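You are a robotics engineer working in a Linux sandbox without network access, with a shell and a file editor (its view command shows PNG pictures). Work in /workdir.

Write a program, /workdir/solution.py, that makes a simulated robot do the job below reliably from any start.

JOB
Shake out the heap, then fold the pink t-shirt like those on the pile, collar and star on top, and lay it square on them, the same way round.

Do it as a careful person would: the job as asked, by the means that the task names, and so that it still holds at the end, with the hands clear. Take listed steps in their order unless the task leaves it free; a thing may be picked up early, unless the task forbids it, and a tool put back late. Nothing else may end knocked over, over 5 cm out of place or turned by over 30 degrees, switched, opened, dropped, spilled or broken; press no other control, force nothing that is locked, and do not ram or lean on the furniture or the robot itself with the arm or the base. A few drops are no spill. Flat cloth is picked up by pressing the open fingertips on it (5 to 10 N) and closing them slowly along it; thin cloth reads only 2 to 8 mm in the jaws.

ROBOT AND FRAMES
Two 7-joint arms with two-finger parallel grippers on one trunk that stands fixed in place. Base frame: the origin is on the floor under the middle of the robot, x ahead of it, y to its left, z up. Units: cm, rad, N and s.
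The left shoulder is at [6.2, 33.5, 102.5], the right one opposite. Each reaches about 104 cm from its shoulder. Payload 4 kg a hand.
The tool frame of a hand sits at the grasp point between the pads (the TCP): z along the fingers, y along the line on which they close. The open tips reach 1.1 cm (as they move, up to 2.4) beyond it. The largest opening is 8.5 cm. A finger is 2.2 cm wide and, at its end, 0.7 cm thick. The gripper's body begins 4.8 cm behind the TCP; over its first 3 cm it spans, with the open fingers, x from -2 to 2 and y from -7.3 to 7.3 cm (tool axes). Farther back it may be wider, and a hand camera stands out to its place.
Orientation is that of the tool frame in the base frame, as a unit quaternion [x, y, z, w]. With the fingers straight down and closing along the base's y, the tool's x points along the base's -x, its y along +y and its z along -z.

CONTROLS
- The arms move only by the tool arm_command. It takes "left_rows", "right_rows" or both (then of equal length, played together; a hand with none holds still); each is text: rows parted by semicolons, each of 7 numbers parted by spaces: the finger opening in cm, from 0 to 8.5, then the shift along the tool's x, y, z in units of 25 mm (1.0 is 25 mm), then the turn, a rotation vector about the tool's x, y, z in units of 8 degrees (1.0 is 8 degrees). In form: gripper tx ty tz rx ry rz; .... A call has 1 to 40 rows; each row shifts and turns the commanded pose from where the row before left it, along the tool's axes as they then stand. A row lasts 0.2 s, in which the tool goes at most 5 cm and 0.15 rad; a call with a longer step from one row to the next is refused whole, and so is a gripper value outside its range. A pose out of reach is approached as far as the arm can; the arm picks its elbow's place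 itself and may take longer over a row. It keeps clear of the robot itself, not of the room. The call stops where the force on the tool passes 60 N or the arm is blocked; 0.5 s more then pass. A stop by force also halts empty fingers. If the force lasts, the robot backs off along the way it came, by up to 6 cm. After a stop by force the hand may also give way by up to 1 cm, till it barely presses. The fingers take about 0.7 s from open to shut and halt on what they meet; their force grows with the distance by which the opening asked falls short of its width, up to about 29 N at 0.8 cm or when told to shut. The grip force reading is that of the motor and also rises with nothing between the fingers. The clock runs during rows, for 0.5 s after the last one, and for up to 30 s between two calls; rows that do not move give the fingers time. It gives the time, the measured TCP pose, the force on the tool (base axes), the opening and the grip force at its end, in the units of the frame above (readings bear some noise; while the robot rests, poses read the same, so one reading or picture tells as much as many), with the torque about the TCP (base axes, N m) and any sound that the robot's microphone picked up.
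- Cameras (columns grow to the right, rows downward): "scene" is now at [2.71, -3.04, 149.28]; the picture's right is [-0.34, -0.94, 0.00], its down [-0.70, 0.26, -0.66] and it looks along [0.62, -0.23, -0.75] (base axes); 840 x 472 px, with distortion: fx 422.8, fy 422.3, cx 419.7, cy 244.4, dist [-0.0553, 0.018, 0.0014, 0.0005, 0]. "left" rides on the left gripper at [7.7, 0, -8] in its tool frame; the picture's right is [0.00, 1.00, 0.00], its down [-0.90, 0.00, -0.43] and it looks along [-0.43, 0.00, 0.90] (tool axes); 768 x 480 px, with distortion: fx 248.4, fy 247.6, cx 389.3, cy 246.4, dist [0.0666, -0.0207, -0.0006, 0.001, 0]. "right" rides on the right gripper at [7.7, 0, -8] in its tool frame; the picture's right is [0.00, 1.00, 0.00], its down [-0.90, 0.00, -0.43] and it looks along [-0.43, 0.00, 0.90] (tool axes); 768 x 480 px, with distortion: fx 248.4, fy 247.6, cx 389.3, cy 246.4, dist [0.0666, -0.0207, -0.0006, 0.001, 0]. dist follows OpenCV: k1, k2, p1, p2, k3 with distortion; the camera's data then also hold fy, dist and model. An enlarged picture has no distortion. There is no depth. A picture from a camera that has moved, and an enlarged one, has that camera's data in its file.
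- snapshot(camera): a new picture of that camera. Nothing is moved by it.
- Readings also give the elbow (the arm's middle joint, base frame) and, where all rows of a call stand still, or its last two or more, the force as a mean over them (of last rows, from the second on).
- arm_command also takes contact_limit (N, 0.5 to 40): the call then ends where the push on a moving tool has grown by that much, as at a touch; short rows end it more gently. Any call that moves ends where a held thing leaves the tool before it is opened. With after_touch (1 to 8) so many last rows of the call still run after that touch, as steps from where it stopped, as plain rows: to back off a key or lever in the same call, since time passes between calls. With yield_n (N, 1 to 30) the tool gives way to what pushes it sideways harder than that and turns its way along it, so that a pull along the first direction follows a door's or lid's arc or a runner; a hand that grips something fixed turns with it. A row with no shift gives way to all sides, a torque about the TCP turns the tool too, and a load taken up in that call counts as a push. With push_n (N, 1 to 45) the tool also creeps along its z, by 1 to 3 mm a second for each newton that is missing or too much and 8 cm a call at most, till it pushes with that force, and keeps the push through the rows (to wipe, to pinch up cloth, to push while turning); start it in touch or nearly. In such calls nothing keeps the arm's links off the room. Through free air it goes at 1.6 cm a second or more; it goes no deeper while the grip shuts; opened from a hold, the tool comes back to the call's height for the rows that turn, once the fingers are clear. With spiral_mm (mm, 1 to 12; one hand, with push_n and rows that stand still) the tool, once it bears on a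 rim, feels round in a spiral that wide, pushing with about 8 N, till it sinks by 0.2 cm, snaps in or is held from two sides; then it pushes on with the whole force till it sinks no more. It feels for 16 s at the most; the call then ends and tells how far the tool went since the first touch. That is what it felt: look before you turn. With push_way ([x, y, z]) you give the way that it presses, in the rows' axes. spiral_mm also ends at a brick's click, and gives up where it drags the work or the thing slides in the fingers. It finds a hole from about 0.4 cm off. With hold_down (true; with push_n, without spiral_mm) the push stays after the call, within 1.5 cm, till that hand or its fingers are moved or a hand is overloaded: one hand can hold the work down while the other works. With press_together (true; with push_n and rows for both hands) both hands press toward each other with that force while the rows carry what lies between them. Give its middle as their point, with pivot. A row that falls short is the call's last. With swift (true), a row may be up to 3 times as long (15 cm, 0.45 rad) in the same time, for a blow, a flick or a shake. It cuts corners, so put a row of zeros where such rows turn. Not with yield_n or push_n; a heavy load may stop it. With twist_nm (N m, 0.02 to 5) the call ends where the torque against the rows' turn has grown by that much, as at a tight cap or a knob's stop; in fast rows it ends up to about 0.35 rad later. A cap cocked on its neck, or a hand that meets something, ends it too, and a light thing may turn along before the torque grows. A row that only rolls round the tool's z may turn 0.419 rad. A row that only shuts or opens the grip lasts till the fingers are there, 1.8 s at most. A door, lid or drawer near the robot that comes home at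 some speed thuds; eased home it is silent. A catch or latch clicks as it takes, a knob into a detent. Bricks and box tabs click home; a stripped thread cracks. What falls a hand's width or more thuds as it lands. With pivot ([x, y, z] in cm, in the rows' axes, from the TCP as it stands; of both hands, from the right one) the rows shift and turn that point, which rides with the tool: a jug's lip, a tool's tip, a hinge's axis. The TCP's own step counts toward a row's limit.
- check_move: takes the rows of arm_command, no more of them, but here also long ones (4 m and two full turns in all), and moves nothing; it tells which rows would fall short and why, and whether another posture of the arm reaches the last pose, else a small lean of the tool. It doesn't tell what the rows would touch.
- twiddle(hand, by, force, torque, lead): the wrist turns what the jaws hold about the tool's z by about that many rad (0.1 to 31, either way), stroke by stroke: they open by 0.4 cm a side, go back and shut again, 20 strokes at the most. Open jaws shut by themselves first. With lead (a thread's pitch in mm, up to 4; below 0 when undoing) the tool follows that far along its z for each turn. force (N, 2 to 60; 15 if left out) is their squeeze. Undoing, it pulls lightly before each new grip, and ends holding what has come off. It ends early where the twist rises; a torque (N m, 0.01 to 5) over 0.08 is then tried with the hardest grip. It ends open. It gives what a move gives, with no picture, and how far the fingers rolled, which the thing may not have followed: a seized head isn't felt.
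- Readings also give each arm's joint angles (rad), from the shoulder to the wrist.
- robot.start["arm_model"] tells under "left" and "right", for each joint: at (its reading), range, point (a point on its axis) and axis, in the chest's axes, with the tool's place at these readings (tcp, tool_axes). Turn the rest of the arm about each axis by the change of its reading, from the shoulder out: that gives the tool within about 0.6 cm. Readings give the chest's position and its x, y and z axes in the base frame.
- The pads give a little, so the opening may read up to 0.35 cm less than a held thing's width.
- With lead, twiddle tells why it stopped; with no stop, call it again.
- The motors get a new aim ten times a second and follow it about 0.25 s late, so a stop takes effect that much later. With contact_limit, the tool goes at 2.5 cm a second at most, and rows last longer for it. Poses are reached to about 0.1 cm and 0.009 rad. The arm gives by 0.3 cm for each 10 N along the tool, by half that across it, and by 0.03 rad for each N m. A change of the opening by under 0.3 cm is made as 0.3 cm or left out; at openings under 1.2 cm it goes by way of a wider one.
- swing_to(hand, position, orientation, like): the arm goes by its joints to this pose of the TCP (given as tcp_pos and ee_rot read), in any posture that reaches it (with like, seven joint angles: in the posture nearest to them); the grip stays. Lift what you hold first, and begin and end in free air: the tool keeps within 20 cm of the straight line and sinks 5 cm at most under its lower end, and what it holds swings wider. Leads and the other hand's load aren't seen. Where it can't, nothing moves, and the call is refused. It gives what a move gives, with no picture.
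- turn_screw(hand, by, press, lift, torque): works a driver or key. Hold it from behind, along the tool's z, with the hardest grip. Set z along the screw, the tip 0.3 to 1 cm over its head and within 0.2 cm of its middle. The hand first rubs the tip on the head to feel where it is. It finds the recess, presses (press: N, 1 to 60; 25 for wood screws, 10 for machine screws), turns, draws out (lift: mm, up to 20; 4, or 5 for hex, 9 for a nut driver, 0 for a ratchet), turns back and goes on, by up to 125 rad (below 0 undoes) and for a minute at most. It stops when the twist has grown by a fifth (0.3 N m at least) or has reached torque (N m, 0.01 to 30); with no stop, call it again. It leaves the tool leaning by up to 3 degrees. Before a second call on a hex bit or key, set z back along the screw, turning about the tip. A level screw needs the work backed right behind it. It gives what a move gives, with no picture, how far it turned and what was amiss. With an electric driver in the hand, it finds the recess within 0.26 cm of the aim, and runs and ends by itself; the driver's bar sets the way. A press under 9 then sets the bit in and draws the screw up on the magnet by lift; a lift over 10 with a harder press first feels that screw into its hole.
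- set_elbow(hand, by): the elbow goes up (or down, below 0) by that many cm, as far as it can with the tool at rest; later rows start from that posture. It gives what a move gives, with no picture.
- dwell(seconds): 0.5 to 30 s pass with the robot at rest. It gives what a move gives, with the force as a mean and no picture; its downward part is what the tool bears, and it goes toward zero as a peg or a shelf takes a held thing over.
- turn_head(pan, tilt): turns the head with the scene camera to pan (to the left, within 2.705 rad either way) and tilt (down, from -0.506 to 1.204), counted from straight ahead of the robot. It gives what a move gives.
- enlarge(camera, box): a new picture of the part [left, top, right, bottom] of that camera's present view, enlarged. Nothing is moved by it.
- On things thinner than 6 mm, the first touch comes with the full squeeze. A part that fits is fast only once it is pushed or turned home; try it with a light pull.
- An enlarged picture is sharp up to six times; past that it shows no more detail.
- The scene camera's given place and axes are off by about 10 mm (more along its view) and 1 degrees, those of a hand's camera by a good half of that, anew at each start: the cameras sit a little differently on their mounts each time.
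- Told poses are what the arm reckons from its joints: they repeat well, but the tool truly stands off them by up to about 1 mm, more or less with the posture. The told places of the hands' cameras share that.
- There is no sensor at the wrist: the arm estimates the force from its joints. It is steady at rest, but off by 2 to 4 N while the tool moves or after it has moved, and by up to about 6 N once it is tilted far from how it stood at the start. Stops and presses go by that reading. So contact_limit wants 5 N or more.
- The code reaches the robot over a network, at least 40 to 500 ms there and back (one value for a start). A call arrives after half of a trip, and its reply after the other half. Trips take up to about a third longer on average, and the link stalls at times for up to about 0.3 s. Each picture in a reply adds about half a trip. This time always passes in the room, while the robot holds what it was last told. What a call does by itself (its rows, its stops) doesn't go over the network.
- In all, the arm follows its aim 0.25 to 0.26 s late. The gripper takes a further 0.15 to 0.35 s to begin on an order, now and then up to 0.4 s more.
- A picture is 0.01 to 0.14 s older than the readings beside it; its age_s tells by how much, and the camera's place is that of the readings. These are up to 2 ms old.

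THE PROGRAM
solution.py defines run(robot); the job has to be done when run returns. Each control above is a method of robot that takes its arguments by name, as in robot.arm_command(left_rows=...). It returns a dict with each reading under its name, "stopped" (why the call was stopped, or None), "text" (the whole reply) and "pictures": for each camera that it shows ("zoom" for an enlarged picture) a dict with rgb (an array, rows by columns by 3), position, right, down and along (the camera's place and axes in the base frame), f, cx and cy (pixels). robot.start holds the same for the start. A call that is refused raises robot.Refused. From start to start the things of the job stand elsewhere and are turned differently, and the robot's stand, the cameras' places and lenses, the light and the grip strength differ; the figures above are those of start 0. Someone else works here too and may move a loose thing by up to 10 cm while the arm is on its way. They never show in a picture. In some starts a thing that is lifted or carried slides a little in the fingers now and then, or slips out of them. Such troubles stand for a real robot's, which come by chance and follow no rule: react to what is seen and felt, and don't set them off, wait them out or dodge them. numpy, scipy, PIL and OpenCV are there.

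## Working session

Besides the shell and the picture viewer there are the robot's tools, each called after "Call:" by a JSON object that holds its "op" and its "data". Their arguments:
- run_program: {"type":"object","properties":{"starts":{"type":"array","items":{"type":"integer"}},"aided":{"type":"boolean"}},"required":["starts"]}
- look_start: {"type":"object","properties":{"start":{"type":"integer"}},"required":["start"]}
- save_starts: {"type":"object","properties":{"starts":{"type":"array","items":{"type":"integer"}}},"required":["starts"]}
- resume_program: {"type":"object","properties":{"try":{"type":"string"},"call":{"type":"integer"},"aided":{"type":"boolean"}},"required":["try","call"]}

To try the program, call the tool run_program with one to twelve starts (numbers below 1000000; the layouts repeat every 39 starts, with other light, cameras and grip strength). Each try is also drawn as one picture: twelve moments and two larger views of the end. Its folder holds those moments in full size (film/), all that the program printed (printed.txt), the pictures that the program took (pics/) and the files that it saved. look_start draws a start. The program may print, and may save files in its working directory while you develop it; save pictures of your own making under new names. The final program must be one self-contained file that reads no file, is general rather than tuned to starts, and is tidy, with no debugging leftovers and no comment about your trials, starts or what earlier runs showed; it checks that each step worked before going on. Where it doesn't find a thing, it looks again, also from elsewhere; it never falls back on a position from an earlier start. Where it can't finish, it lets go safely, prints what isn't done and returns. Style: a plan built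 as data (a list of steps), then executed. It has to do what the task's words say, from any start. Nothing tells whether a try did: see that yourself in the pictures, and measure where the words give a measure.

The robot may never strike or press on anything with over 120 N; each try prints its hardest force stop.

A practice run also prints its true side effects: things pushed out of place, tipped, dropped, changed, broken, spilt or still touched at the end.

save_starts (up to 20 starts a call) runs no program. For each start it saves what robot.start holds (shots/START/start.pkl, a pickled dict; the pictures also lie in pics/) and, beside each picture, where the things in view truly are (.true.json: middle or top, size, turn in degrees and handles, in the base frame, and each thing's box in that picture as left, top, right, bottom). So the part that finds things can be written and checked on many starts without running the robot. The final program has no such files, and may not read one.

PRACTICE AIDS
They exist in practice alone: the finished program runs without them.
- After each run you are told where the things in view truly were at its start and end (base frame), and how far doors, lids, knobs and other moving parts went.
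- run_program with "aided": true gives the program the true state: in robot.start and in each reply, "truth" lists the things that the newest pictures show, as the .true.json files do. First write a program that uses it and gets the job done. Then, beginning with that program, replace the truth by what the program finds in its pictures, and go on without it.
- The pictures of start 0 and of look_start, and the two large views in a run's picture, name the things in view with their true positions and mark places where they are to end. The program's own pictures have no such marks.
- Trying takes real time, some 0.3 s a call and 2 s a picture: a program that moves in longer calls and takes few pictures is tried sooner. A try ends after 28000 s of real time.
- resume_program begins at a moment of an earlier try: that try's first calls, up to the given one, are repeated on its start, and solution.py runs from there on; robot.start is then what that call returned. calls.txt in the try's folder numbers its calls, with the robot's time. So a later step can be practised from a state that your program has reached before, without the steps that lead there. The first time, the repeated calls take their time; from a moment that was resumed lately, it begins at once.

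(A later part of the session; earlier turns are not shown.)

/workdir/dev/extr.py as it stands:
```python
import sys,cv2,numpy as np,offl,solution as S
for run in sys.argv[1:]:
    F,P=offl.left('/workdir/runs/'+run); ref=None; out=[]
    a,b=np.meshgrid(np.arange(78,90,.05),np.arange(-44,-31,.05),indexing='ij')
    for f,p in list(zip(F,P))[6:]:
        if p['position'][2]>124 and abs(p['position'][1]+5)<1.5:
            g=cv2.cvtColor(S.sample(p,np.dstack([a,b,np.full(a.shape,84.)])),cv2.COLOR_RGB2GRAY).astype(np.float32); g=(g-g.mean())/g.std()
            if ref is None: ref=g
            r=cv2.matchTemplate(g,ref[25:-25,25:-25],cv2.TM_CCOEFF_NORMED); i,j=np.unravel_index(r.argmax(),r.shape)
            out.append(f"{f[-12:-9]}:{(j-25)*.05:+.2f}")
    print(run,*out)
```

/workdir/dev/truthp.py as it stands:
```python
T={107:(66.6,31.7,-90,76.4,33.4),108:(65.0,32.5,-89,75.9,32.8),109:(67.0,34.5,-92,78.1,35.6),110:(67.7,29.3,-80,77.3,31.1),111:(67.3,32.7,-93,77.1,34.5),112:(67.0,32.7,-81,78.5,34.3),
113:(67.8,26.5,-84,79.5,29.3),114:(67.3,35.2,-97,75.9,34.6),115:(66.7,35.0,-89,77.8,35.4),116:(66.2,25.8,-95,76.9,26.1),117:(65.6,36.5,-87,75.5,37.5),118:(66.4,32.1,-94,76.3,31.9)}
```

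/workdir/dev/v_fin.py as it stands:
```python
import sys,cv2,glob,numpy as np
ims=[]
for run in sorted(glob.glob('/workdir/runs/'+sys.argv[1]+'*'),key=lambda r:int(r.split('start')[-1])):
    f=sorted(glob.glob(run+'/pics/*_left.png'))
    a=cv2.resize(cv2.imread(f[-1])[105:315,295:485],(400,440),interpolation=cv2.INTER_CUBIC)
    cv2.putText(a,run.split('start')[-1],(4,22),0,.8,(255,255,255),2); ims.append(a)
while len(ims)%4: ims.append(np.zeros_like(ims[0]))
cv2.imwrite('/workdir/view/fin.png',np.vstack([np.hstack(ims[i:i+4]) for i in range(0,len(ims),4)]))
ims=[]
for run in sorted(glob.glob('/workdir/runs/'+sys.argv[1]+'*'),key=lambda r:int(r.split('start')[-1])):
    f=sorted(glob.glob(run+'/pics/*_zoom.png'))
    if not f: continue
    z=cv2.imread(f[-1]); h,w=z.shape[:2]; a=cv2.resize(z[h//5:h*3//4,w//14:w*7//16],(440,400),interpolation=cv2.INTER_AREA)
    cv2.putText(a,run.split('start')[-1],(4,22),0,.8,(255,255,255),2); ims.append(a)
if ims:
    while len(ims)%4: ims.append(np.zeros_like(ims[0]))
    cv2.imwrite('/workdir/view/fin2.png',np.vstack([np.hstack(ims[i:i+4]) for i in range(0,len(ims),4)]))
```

Call:
{"op": "run_program", "data": {"starts": [119,120,121,122,123,124,125,126,127,128,129,130]}}

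```text
start 119: the program ran to its end; ended at 312 s after 106 calls; force stops 0; side effects: none; picture: runs/027_start119/film.png
truly, at the start (base frame, cm): pink t-shirt middle [63.6, -27.9, 79.7], its own corners (two of the hem, then the upper outer ends) [[64.6, -28.5, 77.1], [61.5, -23.5, 77.1], [59.6, -20.0, 77.2], [68.2, -35.9, 77.1]], the middle of its top edge [64.6, -17.3, 77.3], 24% lying open; folded pink t-shirt middle [67.9, 27.4, 80.1], turned -85.0 degrees; folded pink t-shirt middle [67.9, 28.1, 78.0], turned -87.0 degrees; green towel middle [66.1, -66.0, 79.7], its own corners [[68.4, -59.3, 77.3], [55.0, -66.3, 77.3], [56.0, -64.8, 81.3], [81.4, -66.7, 80.5]], 23% lying open; dust extractor switch middle [73.1, -54.0, 79.9], turned to -18.0 degrees (shut -18.0, open 18.0)
truly, at the end (base frame, cm): pink t-shirt middle [66.0, 26.8, 82.4], its own corners (two of the hem, then the upper outer ends) [[74.6, 26.2, 82.0], [73.6, 25.8, 81.8], [71.3, 26.6, 83.1], [67.0, 29.7, 82.6]], the middle of its top edge [76.9, 29.7, 81.4], 27% lying open; folded pink t-shirt middle [67.9, 27.4, 80.1], turned -85.0 degrees; folded pink t-shirt middle [67.9, 28.1, 78.0], turned -87.0 degrees; dust extractor switch middle [73.1, -54.0, 79.9], turned to -18.0 degrees (shut -18.0, open 18.0); make-up mirror middle [88.2, 40.5, 99.5], turned -90.0 degrees; green towel middle [66.1, -66.0, 79.7], its own corners [[68.4, -59.3, 77.3], [55.0, -66.3, 77.3], [56.0, -64.8, 81.3], [81.4, -66.7, 80.5]], 23% lying open; worn gel swatch middle [84.2, -40.5, 84.7], turned -90.0 degrees
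truly, parts that move: dust extractor switch turns from -18 (shut) to 18 (open) degrees: -18 at the start, -18 to -18 on the way, -18 at the end; dust extractor drawer slides from 0 (shut) to 160 (open) mm: -0 at the start, -0 to -0 on the way, -0 at the end; make-up mirror switch turns from -18 (shut) to 18 (open) degrees: -18 at the start, -18 to -18 on the way, -18 at the end; nail cupboard right door turns from 0 (shut) to 100 (open) degrees: 0 at the start, 0 to 0 on the way, 0 at the end

start 120: the program ran to its end; ended at 252 s after 97 calls; force stops 0; side effects: none; picture: runs/027_start120/film.png
truly, at the start (base frame, cm): pink t-shirt middle [63.3, -28.1, 79.7], its own corners (two of the hem, then the upper outer ends) [[64.1, -28.8, 77.1], [62.3, -23.2, 77.1], [61.1, -19.4, 77.2], [66.0, -36.9, 77.1]], the middle of its top edge [66.6, -17.9, 77.3], 24% lying open; folded pink t-shirt middle [65.1, 29.8, 80.1], turned -89.0 degrees; dust extractor switch middle [73.1, -54.0, 79.9], turned to -18.0 degrees (shut -18.0, open 18.0); green towel middle [66.1, -65.9, 79.7], its own corners [[68.4, -59.2, 77.3], [55.0, -66.3, 77.3], [56.1, -64.7, 81.3], [81.4, -66.7, 80.5]], 23% lying open; folded pink t-shirt middle [64.9, 30.1, 78.0], turned -92.0 degrees
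truly, at the end (base frame, cm): pink t-shirt middle [63.7, 30.1, 82.4], its own corners (two of the hem, then the upper outer ends) [[71.6, 37.4, 81.3], [71.4, 27.6, 82.5], [65.9, 29.7, 81.7], [69.7, 35.2, 82.4]], the middle of its top edge [75.5, 31.2, 81.3], 29% lying open; folded pink t-shirt middle [65.1, 29.8, 80.1], turned -89.0 degrees; folded pink t-shirt middle [64.9, 30.1, 78.0], turned -92.0 degrees; dust extractor switch middle [73.1, -54.0, 79.9], turned to -18.0 degrees (shut -18.0, open 18.0); green towel middle [66.1, -65.9, 79.7], its own corners [[68.4, -59.2, 77.3], [55.0, -66.3, 77.3], [56.1, -64.7, 81.3], [81.4, -66.7, 80.5]], 23% lying open; make-up mirror middle [88.2, 40.5, 99.5], turned -90.0 degrees; worn gel swatch middle [84.2, -40.5, 84.7], turned -90.0 degrees
truly, parts that move: dust extractor switch turns from -18 (shut) to 18 (open) degrees: -18 at the start, -18 to -18 on the way, -18 at the end; dust extractor drawer slides from 0 (shut) to 160 (open) mm: -0 at the start, -0 to -0 on the way, -0 at the end; make-up mirror switch turns from -18 (shut) to 18 (open) degrees: -18 at the start, -18 to -18 on the way, -18 at the end; nail cupboard right door turns from 0 (shut) to 100 (open) degrees: 0 at the start, 0 to 0 on the way, 0 at the end

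start 121: the program ran to its end; ended at 294 s after 106 calls; force stops 0; side effects: none; picture: runs/027_start121/film.png
truly, at the start (base frame, cm): pink t-shirt middle [61.0, -26.7, 79.7], its own corners (two of the hem, then the upper outer ends) [[60.1, -27.2, 77.1], [65.9, -27.0, 77.1], [69.9, -27.0, 77.2], [51.8, -26.7, 77.1]], the middle of its top edge [69.8, -32.7, 77.3], 24% lying open; dust extractor switch middle [73.1, -54.0, 79.9], turned to -18.0 degrees (shut -18.0, open 18.0); green towel middle [66.1, -66.0, 79.7], its own corners [[68.4, -59.3, 77.3], [55.0, -66.3, 77.3], [56.0, -64.8, 81.3], [81.4, -66.7, 80.5]], 23% lying open; worn gel swatch middle [84.2, -40.5, 84.7], turned -90.0 degrees; dust extractor drawer middle [81.1, -40.5, 78.9], slid to -0.0 (shut 0.0, open 16.0); dust filter middle [82.2, -40.5, 79.8], turned -90.0 degrees
truly, at the end (base frame, cm): pink t-shirt middle [66.1, 32.7, 82.4], its own corners (two of the hem, then the upper outer ends) [[75.2, 37.0, 81.7], [75.4, 28.3, 81.6], [65.0, 34.3, 83.2], [68.9, 32.4, 81.7]], the middle of its top edge [77.8, 35.1, 81.3], 28% lying open; folded pink t-shirt middle [68.2, 32.4, 80.1], turned -86.0 degrees; folded pink t-shirt middle [68.2, 33.0, 78.0], turned -88.0 degrees; dust extractor switch middle [73.1, -54.0, 79.9], turned to -18.0 degrees (shut -18.0, open 18.0); make-up mirror middle [88.2, 40.5, 99.5], turned -90.0 degrees; green towel middle [66.1, -66.0, 79.7], its own corners [[68.4, -59.3, 77.3], [55.0, -66.3, 77.3], [56.0, -64.8, 81.3], [81.4, -66.7, 80.5]], 23% lying open; worn gel swatch middle [84.2, -40.5, 84.7], turned -90.0 degrees
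truly, parts that move: dust extractor switch turns from -18 (shut) to 18 (open) degrees: -18 at the start, -18 to -18 on the way, -18 at the end; dust extractor drawer slides from 0 (shut) to 160 (open) mm: -0 at the start, -0 to -0 on the way, -0 at the end; make-up mirror switch turns from -18 (shut) to 18 (open) degrees: -18 at the start, -18 to -18 on the way, -18 at the end; nail cupboard right door turns from 0 (shut) to 100 (open) degrees: 0 at the start, 0 to 0 on the way, 0 at the end

start 122: the program ran to its end; ended at 320 s after 115 calls; force stops 0; side effects: none; picture: runs/027_start122/film.png
truly, at the start (base frame, cm): pink t-shirt middle [61.9, -27.2, 79.8], its own corners (two of the hem, then the upper outer ends) [[57.8, -32.3, 77.2], [66.9, -33.1, 77.2], [70.6, -31.5, 77.1], [52.6, -28.0, 77.1]], the middle of its top edge [67.9, -19.0, 77.2], 21% lying open
truly, at the end (base frame, cm): pink t-shirt middle [65.9, 38.8, 82.3], its own corners (two of the hem, then the upper outer ends) [[75.7, 43.2, 81.5], [75.3, 34.1, 81.8], [70.7, 40.8, 83.0], [67.0, 41.1, 82.3]], the middle of its top edge [77.5, 40.2, 81.3], 29% lying open; folded pink t-shirt middle [67.6, 38.8, 80.1], turned -89.0 degrees; folded pink t-shirt middle [67.4, 39.1, 78.0], turned -92.0 degrees; dust extractor switch middle [73.1, -54.0, 79.9], turned to -18.0 degrees (shut -18.0, open 18.0); make-up mirror middle [88.2, 40.5, 99.5], turned -90.0 degrees; green towel middle [66.1, -65.9, 79.7], its own corners [[68.4, -59.2, 77.3], [55.0, -66.3, 77.3], [56.1, -64.7, 81.3], [81.4, -66.7, 80.4]], 23% lying open; worn gel swatch middle [84.2, -40.5, 84.7], turned -90.0 degrees
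truly, parts that move: dust extractor switch turns from -18 (shut) to 18 (open) degrees: -18 at the start, -18 to -18 on the way, -18 at the end; dust extractor drawer slides from 0 (shut) to 160 (open) mm: -0 at the start, -0 to -0 on the way, -0 at the end; make-up mirror switch turns from -18 (shut) to 18 (open) degrees: -18 at the start, -18 to -18 on the way, -18 at the end; nail cupboard right door turns from 0 (shut) to 100 (open) degrees: 0 at the start, 0 to 0 on the way, 0 at the end; wax heater dial turns from 0 (shut) to 180 (open) degrees: 0 at the start, 0 to 0 on the way, 0 at the end

start 123: the program ran to its end; ended at 324 s after 115 calls; force stops 0; side effects: none; picture: runs/027_start123/film.png
truly, at the start (base frame, cm): pink t-shirt middle [61.6, -26.3, 79.8], its own corners (two of the hem, then the upper outer ends) [[55.1, -25.5, 77.2], [59.3, -33.6, 77.2], [62.7, -35.8, 77.1], [56.0, -18.8, 77.1]], the middle of its top edge [71.8, -26.8, 77.2], 20% lying open; dust extractor switch middle [73.1, -54.0, 79.9], turned to -18.0 degrees (shut -18.0, open 18.0); green towel middle [66.1, -66.0, 79.7], its own corners [[68.4, -59.3, 77.3], [55.0, -66.3, 77.3], [56.0, -64.8, 81.3], [81.4, -66.7, 80.4]], 23% lying open
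truly, at the end (base frame, cm): pink t-shirt middle [65.3, 24.8, 82.3], its own corners (two of the hem, then the upper outer ends) [[73.7, 28.2, 82.5], [72.6, 18.3, 81.8], [67.5, 27.3, 82.7], [68.4, 24.2, 82.1]], the middle of its top edge [77.6, 25.3, 81.3], 30% lying open; folded pink t-shirt middle [66.4, 24.9, 80.1], turned -89.0 degrees; folded pink t-shirt middle [66.2, 25.2, 78.0], turned -92.0 degrees; dust extractor switch middle [73.1, -54.0, 79.9], turned to -18.0 degrees (shut -18.0, open 18.0); green towel middle [66.1, -66.0, 79.7], its own corners [[68.4, -59.3, 77.3], [55.0, -66.3, 77.3], [56.0, -64.8, 81.3], [81.4, -66.7, 80.4]], 23% lying open; make-up mirror middle [88.2, 40.5, 99.5], turned -90.0 degrees; worn gel swatch middle [84.2, -40.5, 84.7], turned -90.0 degrees
truly, parts that move: dust extractor switch turns from -18 (shut) to 18 (open) degrees: -18 at the start, -18 to -18 on the way, -18 at the end; dust extractor drawer slides from 0 (shut) to 160 (open) mm: -0 at the start, -0 to -0 on the way, -0 at the end; make-up mirror switch turns from -18 (shut) to 18 (open) degrees: -18 at the start, -18 to -18 on the way, -18 at the end; nail drill switch slides from 0 (shut) to 12 (open) mm: -0 at the start, -0 to -0 on the way, -0 at the end; nail cupboard right door turns from 0 (shut) to 100 (open) degrees: 0 at the start, 0 to 0 on the way, 0 at the end

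start 124: the program ran to its end; ended at 330 s after 109 calls; force stops 0; side effects: none; picture: runs/027_start124/film.png
truly, at the start (base frame, cm): pink t-shirt middle [62.4, -25.5, 79.8], its own corners (two of the hem, then the upper outer ends) [[60.1, -19.3, 77.2], [54.8, -26.9, 77.2], [54.5, -30.9, 77.1], [66.4, -17.0, 77.1]], the middle of its top edge [66.7, -34.7, 77.2], 20% lying open; green towel middle [66.1, -66.0, 79.7], its own corners [[68.4, -59.3, 77.3], [55.0, -66.3, 77.3], [56.0, -64.8, 81.3], [81.4, -66.7, 80.4]], 23% lying open; dust extractor switch middle [73.1, -54.0, 79.9], turned to -18.0 degrees (shut -18.0, open 18.0); folded pink t-shirt middle [66.5, 29.8, 80.1], turned -89.0 degrees; folded pink t-shirt middle [66.3, 30.1, 78.0], turned -91.0 degrees; nail drill switch middle [85.4, -71.5, 87.0], slid to -0.0 (shut 0.0, open 1.2); blank swatch middle [60.2, -88.5, 77.7], turned -90.0 degrees
truly, at the end (base frame, cm): pink t-shirt middle [64.6, 29.7, 82.5], its own corners (two of the hem, then the upper outer ends) [[74.0, 35.5, 82.0], [72.8, 26.6, 82.0], [69.9, 26.7, 83.0], [69.4, 29.5, 81.7]], the middle of its top edge [76.0, 31.4, 81.3], 27% lying open; folded pink t-shirt middle [66.5, 29.8, 80.1], turned -89.0 degrees; folded pink t-shirt middle [66.3, 30.1, 78.0], turned -91.0 degrees; dust extractor switch middle [73.1, -54.0, 79.9], turned to -18.0 degrees (shut -18.0, open 18.0); green towel middle [66.1, -66.0, 79.7], its own corners [[68.4, -59.3, 77.3], [55.0, -66.3, 77.3], [56.0, -64.8, 81.3], [81.4, -66.7, 80.4]], 23% lying open; make-up mirror middle [88.2, 40.5, 99.5], turned -90.0 degrees; worn gel swatch middle [84.2, -40.5, 84.7], turned -90.0 degrees
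truly, parts that move: dust extractor switch turns from -18 (shut) to 18 (open) degrees: -18 at the start, -18 to -18 on the way, -18 at the end; nail drill switch slides from 0 (shut) to 12 (open) mm: -0 at the start, -0 to -0 on the way, -0 at the end; dust extractor drawer slides from 0 (shut) to 160 (open) mm: -0 at the start, -0 to -0 on the way, -0 at the end; make-up mirror switch turns from -18 (shut) to 18 (open) degrees: -18 at the start, -18 to -18 on the way, -18 at the end; nail cupboard right door turns from 0 (shut) to 100 (open) degrees: 0 at the start, 0 to 0 on the way, 0 at the end

start 125: the program ran to its end; ended at 325 s after 118 calls; force stops 0; side effects: none; picture: runs/027_start125/film.png
truly, at the start (base frame, cm): pink t-shirt middle [62.9, -28.2, 79.7], its own corners (two of the hem, then the upper outer ends) [[63.5, -29.1, 77.1], [63.0, -23.2, 77.1], [62.8, -19.2, 77.2], [63.5, -37.3, 77.1]], the middle of its top edge [68.5, -19.0, 77.3], 24% lying open
truly, at the end (base frame, cm): pink t-shirt middle [65.0, 35.6, 82.4], its own corners (two of the hem, then the upper outer ends) [[75.2, 39.7, 81.9], [73.6, 31.5, 82.2], [70.1, 37.5, 83.2], [64.9, 30.3, 82.1]], the middle of its top edge [76.6, 36.4, 81.8], 27% lying open; folded pink t-shirt middle [66.7, 35.6, 80.1], turned -91.0 degrees; folded pink t-shirt middle [66.5, 35.7, 78.0], turned -94.0 degrees; dust extractor switch middle [73.1, -54.0, 79.9], turned to -18.0 degrees (shut -18.0, open 18.0); make-up mirror middle [88.2, 40.5, 99.5], turned -90.0 degrees; green towel middle [66.1, -65.9, 79.7], its own corners [[68.4, -59.2, 77.3], [55.0, -66.3, 77.3], [56.1, -64.7, 81.3], [81.4, -66.7, 80.5]], 23% lying open; worn gel swatch middle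 [84.2, -40.5, 84.7], turned -90.0 degrees
truly, parts that move: dust extractor switch turns from -18 (shut) to 18 (open) degrees: -18 at the start, -18 to -18 on the way, -18 at the end; dust extractor drawer slides from 0 (shut) to 160 (open) mm: -0 at the start, -0 to -0 on the way, -0 at the end; make-up mirror switch turns from -18 (shut) to 18 (open) degrees: -18 at the start, -18 to -18 on the way, -18 at the end; nail cupboard right door turns from 0 (shut) to 100 (open) degrees: 0 at the start, 0 to 0 on the way, 0 at the end; wax heater dial turns from 0 (shut) to 180 (open) degrees: 0 at the start, 0 to 0 on the way, 0 at the end

start 126: the program ran to its end; ended at 300 s after 106 calls; force stops 0; side effects: none; picture: runs/027_start126/film.png
truly, at the start (base frame, cm): pink t-shirt middle [62.0, -25.7, 79.8], its own corners (two of the hem, then the upper outer ends) [[57.3, -21.1, 77.2], [55.7, -30.2, 77.2], [57.1, -34.0, 77.1], [62.0, -16.4, 77.1]], the middle of its top edge [69.8, -32.3, 77.2], 20% lying open
truly, at the end (base frame, cm): pink t-shirt middle [65.9, 35.6, 82.4], its own corners (two of the hem, then the upper outer ends) [[74.8, 41.5, 81.8], [73.2, 30.2, 82.0], [69.5, 34.3, 81.7], [68.3, 35.1, 81.6]], the middle of its top edge [77.9, 36.0, 81.3], 29% lying open; folded pink t-shirt middle [67.7, 35.7, 80.1], turned -90.0 degrees; folded pink t-shirt middle [67.5, 35.9, 78.0], turned -93.0 degrees; dust extractor switch middle [73.1, -54.0, 79.9], turned to -18.0 degrees (shut -18.0, open 18.0); make-up mirror middle [88.2, 40.5, 99.5], turned -90.0 degrees; green towel middle [66.1, -66.0, 79.7], its own corners [[68.4, -59.3, 77.3], [55.0, -66.3, 77.3], [56.0, -64.8, 81.3], [81.4, -66.7, 80.4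]], 23% lying open; worn gel swatch middle [84.2, -40.5, 84.7], turned -90.0 degrees
truly, parts that move: dust extractor switch turns from -18 (shut) to 18 (open) degrees: -18 at the start, -18 to -18 on the way, -18 at the end; dust extractor drawer slides from 0 (shut) to 160 (open) mm: -0 at the start, -0 to -0 on the way, -0 at the end; make-up mirror switch turns from -18 (shut) to 18 (open) degrees: -18 at the start, -18 to -18 on the way, -18 at the end; nail cupboard right door turns from 0 (shut) to 100 (open) degrees: 0 at the start, 0 to 0 on the way, 0 at the end; wax heater dial turns from 0 (shut) to 180 (open) degrees: 0 at the start, 0 to 0 on the way, 0 at the end

start 127: the program ran to its end; ended at 267 s after 103 calls; force stops 0; side effects: none; picture: runs/027_start127/film.png
truly, at the start (base frame, cm): pink t-shirt middle [63.0, -24.8, 79.7], its own corners (two of the hem, then the upper outer ends) [[62.7, -23.8, 77.1], [61.4, -29.5, 77.1], [60.4, -33.4, 77.2], [65.2, -15.9, 77.1]], the middle of its top edge [54.9, -31.9, 77.3], 24% lying open; green towel middle [66.1, -65.9, 79.7], its own corners [[68.4, -59.2, 77.3], [55.0, -66.3, 77.3], [56.1, -64.7, 81.3], [81.4, -66.7, 80.5]], 23% lying open; dust extractor switch middle [73.1, -54.0, 79.9], turned to -18.0 degrees (shut -18.0, open 18.0)
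truly, at the end (base frame, cm): pink t-shirt middle [65.7, 37.7, 82.4], its own corners (two of the hem, then the upper outer ends) [[75.0, 45.0, 82.7], [73.5, 34.4, 81.8], [70.4, 39.0, 83.1], [71.6, 40.7, 82.5]], the middle of its top edge [77.6, 39.7, 81.3], 29% lying open; folded pink t-shirt middle [66.9, 37.9, 80.1], turned -87.0 degrees; folded pink t-shirt middle [66.8, 38.3, 78.0], turned -90.0 degrees; dust extractor switch middle [73.1, -54.0, 79.9], turned to -18.0 degrees (shut -18.0, open 18.0); make-up mirror middle [88.2, 40.5, 99.5], turned -90.0 degrees; green towel middle [66.1, -65.9, 79.7], its own corners [[68.4, -59.2, 77.3], [55.0, -66.3, 77.3], [56.1, -64.7, 81.3], [81.4, -66.7, 80.5]], 23% lying open; worn gel swatch middle [84.2, -40.5, 84.7], turned -90.0 degrees
truly, parts that move: dust extractor switch turns from -18 (shut) to 18 (open) degrees: -18 at the start, -18 to -18 on the way, -18 at the end; dust extractor drawer slides from 0 (shut) to 160 (open) mm: -0 at the start, -0 to -0 on the way, -0 at the end; make-up mirror switch turns from -18 (shut) to 18 (open) degrees: -18 at the start, -18 to -18 on the way, -18 at the end; nail cupboard right door turns from 0 (shut) to 100 (open) degrees: 0 at the start, 0 to 0 on the way, 0 at the end; wax heater dial turns from 0 (shut) to 180 (open) degrees: 0 at the start, 0 to 0 on the way, 0 at the end

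start 128: the program ran to its end; ended at 455 s after 166 calls; force stops 0; side effects: none; picture: runs/027_start128/film.png
truly, at the start (base frame, cm): pink t-shirt middle [62.9, -24.8, 79.7], its own corners (two of the hem, then the upper outer ends) [[62.6, -23.8, 77.1], [61.5, -29.6, 77.1], [60.7, -33.5, 77.2], [64.7, -15.9, 77.1]], the middle of its top edge [55.2, -32.2, 77.3], 24% lying open; folded pink t-shirt middle [66.9, 27.2, 80.1], turned -92.0 degrees; folded pink t-shirt middle [66.7, 27.3, 78.0], turned -95.0 degrees
truly, at the end (base frame, cm): pink t-shirt middle [66.3, 27.8, 82.6], its own corners (two of the hem, then the upper outer ends) [[72.5, 29.9, 81.5], [72.5, 20.7, 81.9], [74.0, 24.2, 81.7], [70.9, 33.3, 82.6]], the middle of its top edge [78.7, 27.7, 81.3], 28% lying open; folded pink t-shirt middle [66.9, 27.2, 80.1], turned -92.0 degrees; folded pink t-shirt middle [66.7, 27.3, 78.0], turned -95.0 degrees; dust extractor switch middle [73.1, -54.0, 79.9], turned to -18.0 degrees (shut -18.0, open 18.0); make-up mirror middle [88.2, 40.5, 99.5], turned -90.0 degrees; green towel middle [66.1, -66.0, 79.7], its own corners [[68.4, -59.3, 77.3], [55.0, -66.3, 77.3], [56.0, -64.8, 81.3], [81.4, -66.7, 80.5]], 23% lying open; worn gel swatch middle [84.2, -40.5, 84.7], turned -90.0 degrees
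truly, parts that move: dust extractor switch turns from -18 (shut) to 18 (open) degrees: -18 at the start, -18 to -18 on the way, -18 at the end; dust extractor drawer slides from 0 (shut) to 160 (open) mm: -0 at the start, -0 to -0 on the way, -0 at the end; make-up mirror switch turns from -18 (shut) to 18 (open) degrees: -18 at the start, -18 to -18 on the way, -18 at the end; nail cupboard right door turns from 0 (shut) to 100 (open) degrees: 0 at the start, 0 to 0 on the way, 0 at the end; nail drill switch slides from 0 (shut) to 12 (open) mm: -0 at the start, -0 to -0 on the way, -0 at the end
Setback: a hand has no cloth in it

start 129: the program ran to its end; ended at 290 s after 106 calls; force stops 0; side effects: none; picture: runs/027_start129/film.png
truly, at the start (base frame, cm): pink t-shirt middle [64.0, -25.5, 79.7], its own corners (two of the hem, then the upper outer ends) [[64.5, -24.5, 77.1], [59.7, -27.9, 77.1], [56.4, -30.1, 77.2], [71.6, -20.3, 77.1]], the middle of its top edge [53.3, -25.3, 77.3], 24% lying open
truly, at the end (base frame, cm): pink t-shirt middle [66.0, 28.7, 82.4], its own corners (two of the hem, then the upper outer ends) [[74.7, 32.3, 82.6], [76.2, 25.9, 81.9], [72.5, 27.5, 82.9], [68.7, 33.6, 82.5]], the middle of its top edge [77.2, 31.4, 81.5], 27% lying open; folded pink t-shirt middle [67.1, 28.6, 80.1], turned -82.0 degrees; folded pink t-shirt middle [67.1, 29.4, 78.0], turned -85.0 degrees; dust extractor switch middle [73.1, -54.0, 79.9], turned to -18.0 degrees (shut -18.0, open 18.0); make-up mirror middle [88.2, 40.5, 99.5], turned -90.0 degrees; green towel middle [66.1, -66.0, 79.7], its own corners [[68.4, -59.3, 77.3], [55.0, -66.3, 77.3], [56.0, -64.8, 81.3], [81.4, -66.7, 80.5]], 23%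 lying open; worn gel swatch middle [84.2, -40.5, 84.7], turned -90.0 degrees
truly, parts that move: dust extractor switch turns from -18 (shut) to 18 (open) degrees: -18 at the start, -18 to -18 on the way, -18 at the end; dust extractor drawer slides from 0 (shut) to 160 (open) mm: -0 at the start, -0 to -0 on the way, -0 at the end; make-up mirror switch turns from -18 (shut) to 18 (open) degrees: -18 at the start, -18 to -18 on the way, -18 at the end; nail cupboard right door turns from 0 (shut) to 100 (open) degrees: 0 at the start, 0 to 0 on the way, 0 at the end; nail drill switch slides from 0 (shut) to 12 (open) mm: -0 at the start, -0 to -0 on the way, -0 at the end

start 130: the program ran to its end; ended at 300 s after 108 calls; force stops 0; side effects: none; picture: runs/027_start130/film.png
truly, at the start (base frame, cm): pink t-shirt middle [61.8, -26.0, 79.8], its own corners (two of the hem, then the upper outer ends) [[55.8, -23.2, 77.2], [57.3, -32.2, 77.2], [59.8, -35.4, 77.1], [58.7, -17.2, 77.1]], the middle of its top edge [71.3, -29.7, 77.2], 20% lying open; dust extractor switch middle [73.1, -54.0, 79.9], turned to -18.0 degrees (shut -18.0, open 18.0); green towel middle [66.1, -66.0, 79.7], its own corners [[68.4, -59.3, 77.3], [55.0, -66.3, 77.3], [56.0, -64.8, 81.3], [81.4, -66.7, 80.4]], 23% lying open; worn gel swatch middle [84.2, -40.5, 84.7], turned -90.0 degrees; dust extractor drawer middle [81.1, -40.5, 78.9], slid to -0.0 (shut 0.0, open 16.0); dust filter middle [82.2, -40.5, 79.8], turned -90.0 degrees; dust extractor middle [84.2, -43.5, 80.7], turned -90.0 degrees; folded pink t-shirt middle [66.7, 23.5, 80.1], turned -84.0 degrees; folded pink t-shirt middle [66.7, 24.1, 78.0], turned -87.0 degrees
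truly, at the end (base frame, cm): pink t-shirt middle [65.5, 23.4, 82.3], its own corners (two of the hem, then the upper outer ends) [[75.4, 28.7, 81.7], [73.7, 17.9, 81.9], [68.3, 28.0, 82.6], [67.1, 19.7, 81.9]], the middle of its top edge [77.8, 25.8, 81.5], 28% lying open; folded pink t-shirt middle [66.7, 23.5, 80.1], turned -84.0 degrees; folded pink t-shirt middle [66.7, 24.1, 78.0], turned -87.0 degrees; dust extractor switch middle [73.1, -54.0, 79.9], turned to -18.0 degrees (shut -18.0, open 18.0); make-up mirror middle [88.2, 40.5, 99.5], turned -90.0 degrees; green towel middle [66.1, -66.0, 79.7], its own corners [[68.4, -59.3, 77.3], [55.0, -66.3, 77.3], [56.0, -64.8, 81.3], [81.4, -66.7, 80.4]], 23% lying open; worn gel swatch middle [84.2, -40.5, 84.7], turned -90.0 degrees
truly, parts that move: dust extractor switch turns from -18 (shut) to 18 (open) degrees: -18 at the start, -18 to -18 on the way, -18 at the end; dust extractor drawer slides from 0 (shut) to 160 (open) mm: -0 at the start, -0 to -0 on the way, -0 at the end; make-up mirror switch turns from -18 (shut) to 18 (open) degrees: -18 at the start, -18 to -18 on the way, -18 at the end; nail drill switch slides from 0 (shut) to 12 (open) mm: -0 at the start, -0 to -0 on the way, -0 at the end; nail cupboard right door turns from 0 (shut) to 100 (open) degrees: 0 at the start, 0 to 0 on the way, 0 at the end
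```

```bash
cd /workdir/dev; cat >> truthp.py <<'E'
T.update({119:(67.9,27.4,-85,76.9,29.7),120:(65.1,29.8,-89,75.5,31.2),121:(68.2,32.4,-86,77.8,35.1),122:(67.6,38.8,-89,77.5,40.2),
123:(66.4,24.9,-89,77.6,25.3),124:(66.5,29.8,-89,76.0,31.4),125:(66.7,35.6,-91,76.6,36.4),126:(67.7,35.7,-90,77.9,36.0),
127:(66.9,37.9,-87,77.6,39.7),128:(66.9,27.2,-92,78.7,27.7),129:(67.1,28.6,-82,77.2,31.4),130:(66.7,23.5,-84,77.8,25.8)})
E
timeout 400 python offl.py 027; timeout 100 python v_fin.py 027; for d in ../runs/027_*; do echo $d: $(cat $d/printed.txt); done
```

```text
119 own: edges 1.4 size +0.3 +0.2 sticks 0.1 turn +4.3 | beyond true pile: near +0.7 far -0.7 left +0.8 right +0.4 | neck [9.2 1.5] own across 0.5 h [1.6 2.3 3.2]
120 own: edges 1.1 size +1.0 +0.6 sticks 0.4 turn -1.1 | beyond true pile: near +0.5 far -0.1 left +0.8 right +0.2 | neck [10.4  1.2] own across 1.0 h [1.1 2.2 3.1]
121 own: edges 1.7 size +0.1 +0.4 sticks 0.5 turn +4.4 | beyond true pile: near +0.8 far -0.4 left +0.6 right +0.3 | neck [9.8 2. ] own across 0.7 h [1.3 2.2 3.2]
122 own: edges 0.9 size +0.2 +1.3 sticks 0.1 turn +0.7 | beyond true pile: near +0.9 far -0.4 left +0.4 right +0.7 | neck [9.9 1.2] own across 1.4 h [1.5 2.6 3.3]
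123 own: edges 1.0 size +0.7 +0.2 sticks 0.4 turn +1.1 | beyond true pile: near +0.0 far +0.1 left +0.4 right +0.3 | neck [11.2  0.2] own across -0.1 h [0.9 1.7 2.5]
124 own: edges 1.4 size -0.2 +0.0 sticks 0.4 turn +4.6 | beyond true pile: near +0.7 far -0.5 left +0.7 right +0.7 | neck [9.5 1.4] own across 0.3 h [1.4 2.6 3.4]
125 own: edges 0.4 size -0.3 -0.4 sticks 0.4 turn -0.1 | beyond true pile: near +0.3 far -0.8 left +0.0 right -0.1 | neck [9.9 1. ] own across 1.0 h [1.4 2.3 3. ]
126 own: edges 0.9 size +0.8 +1.4 sticks 0.1 turn +0.6 | beyond true pile: near +0.8 far -0.4 left +0.3 right +0.5 | neck [10.2  0.3] own across 0.3 h [1.1 2.1 3.3]
127 own: edges 1.1 size +0.9 +1.0 sticks 0.5 turn +1.5 | beyond true pile: near +0.4 far +0.2 left +0.5 right +0.2 | neck [10.8  1.2] own across 0.7 h [1.1 2.3 3.4]
128 own: edges 1.7 size +1.0 -0.5 sticks 0.2 turn +3.1 | beyond true pile: near +0.0 far +0.6 left +0.2 right -0.8 | neck [11.8  0.9] own across 0.0 h [1.4 2.3 3.3]
129 own: edges 0.9 size -0.2 -0.4 sticks 0.7 turn +1.8 | beyond true pile: near +0.1 far -0.5 left +0.5 right -0.3 | neck [10.4  1.4] own across 0.9 h [1.7 2.6 3.2]
130 own: edges 1.2 size +0.9 +0.3 sticks 0.4 turn -1.5 | beyond true pile: near -0.1 far +0.5 left +0.8 right +0.6 | neck [11.3  1.1] own across 1.7 h [1.1 2.  3. ]
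../runs/027_start119:
../runs/027_start120:
../runs/027_start121:
../runs/027_start122:
../runs/027_start123:
../runs/027_start124:
../runs/027_start125:
../runs/027_start126:
../runs/027_start127:
../runs/027_start128: Setback: a hand has no cloth in it
../runs/027_start129:
../runs/027_start130:
```

```bash
cd /workdir/dev; timeout 500 python extr.py $(cd ../runs; ls -d 027_*) | awk '{m=0; for(i=2;i<=NF;i++){split($i,a,":"); v=a[2]<0?-a[2]:a[2]; if(v>m)m=v}; print $1,m}'
```

```text
027_start119 0.05
027_start120 +0.05
027_start121 +0.10
027_start122 +0.05
027_start123 0.05
027_start124 +0.05
027_start125 0.05
027_start126 +0.10
027_start127 +0.05
027_start128 +0.10
027_start129 0.05
027_start130 +0.05
```

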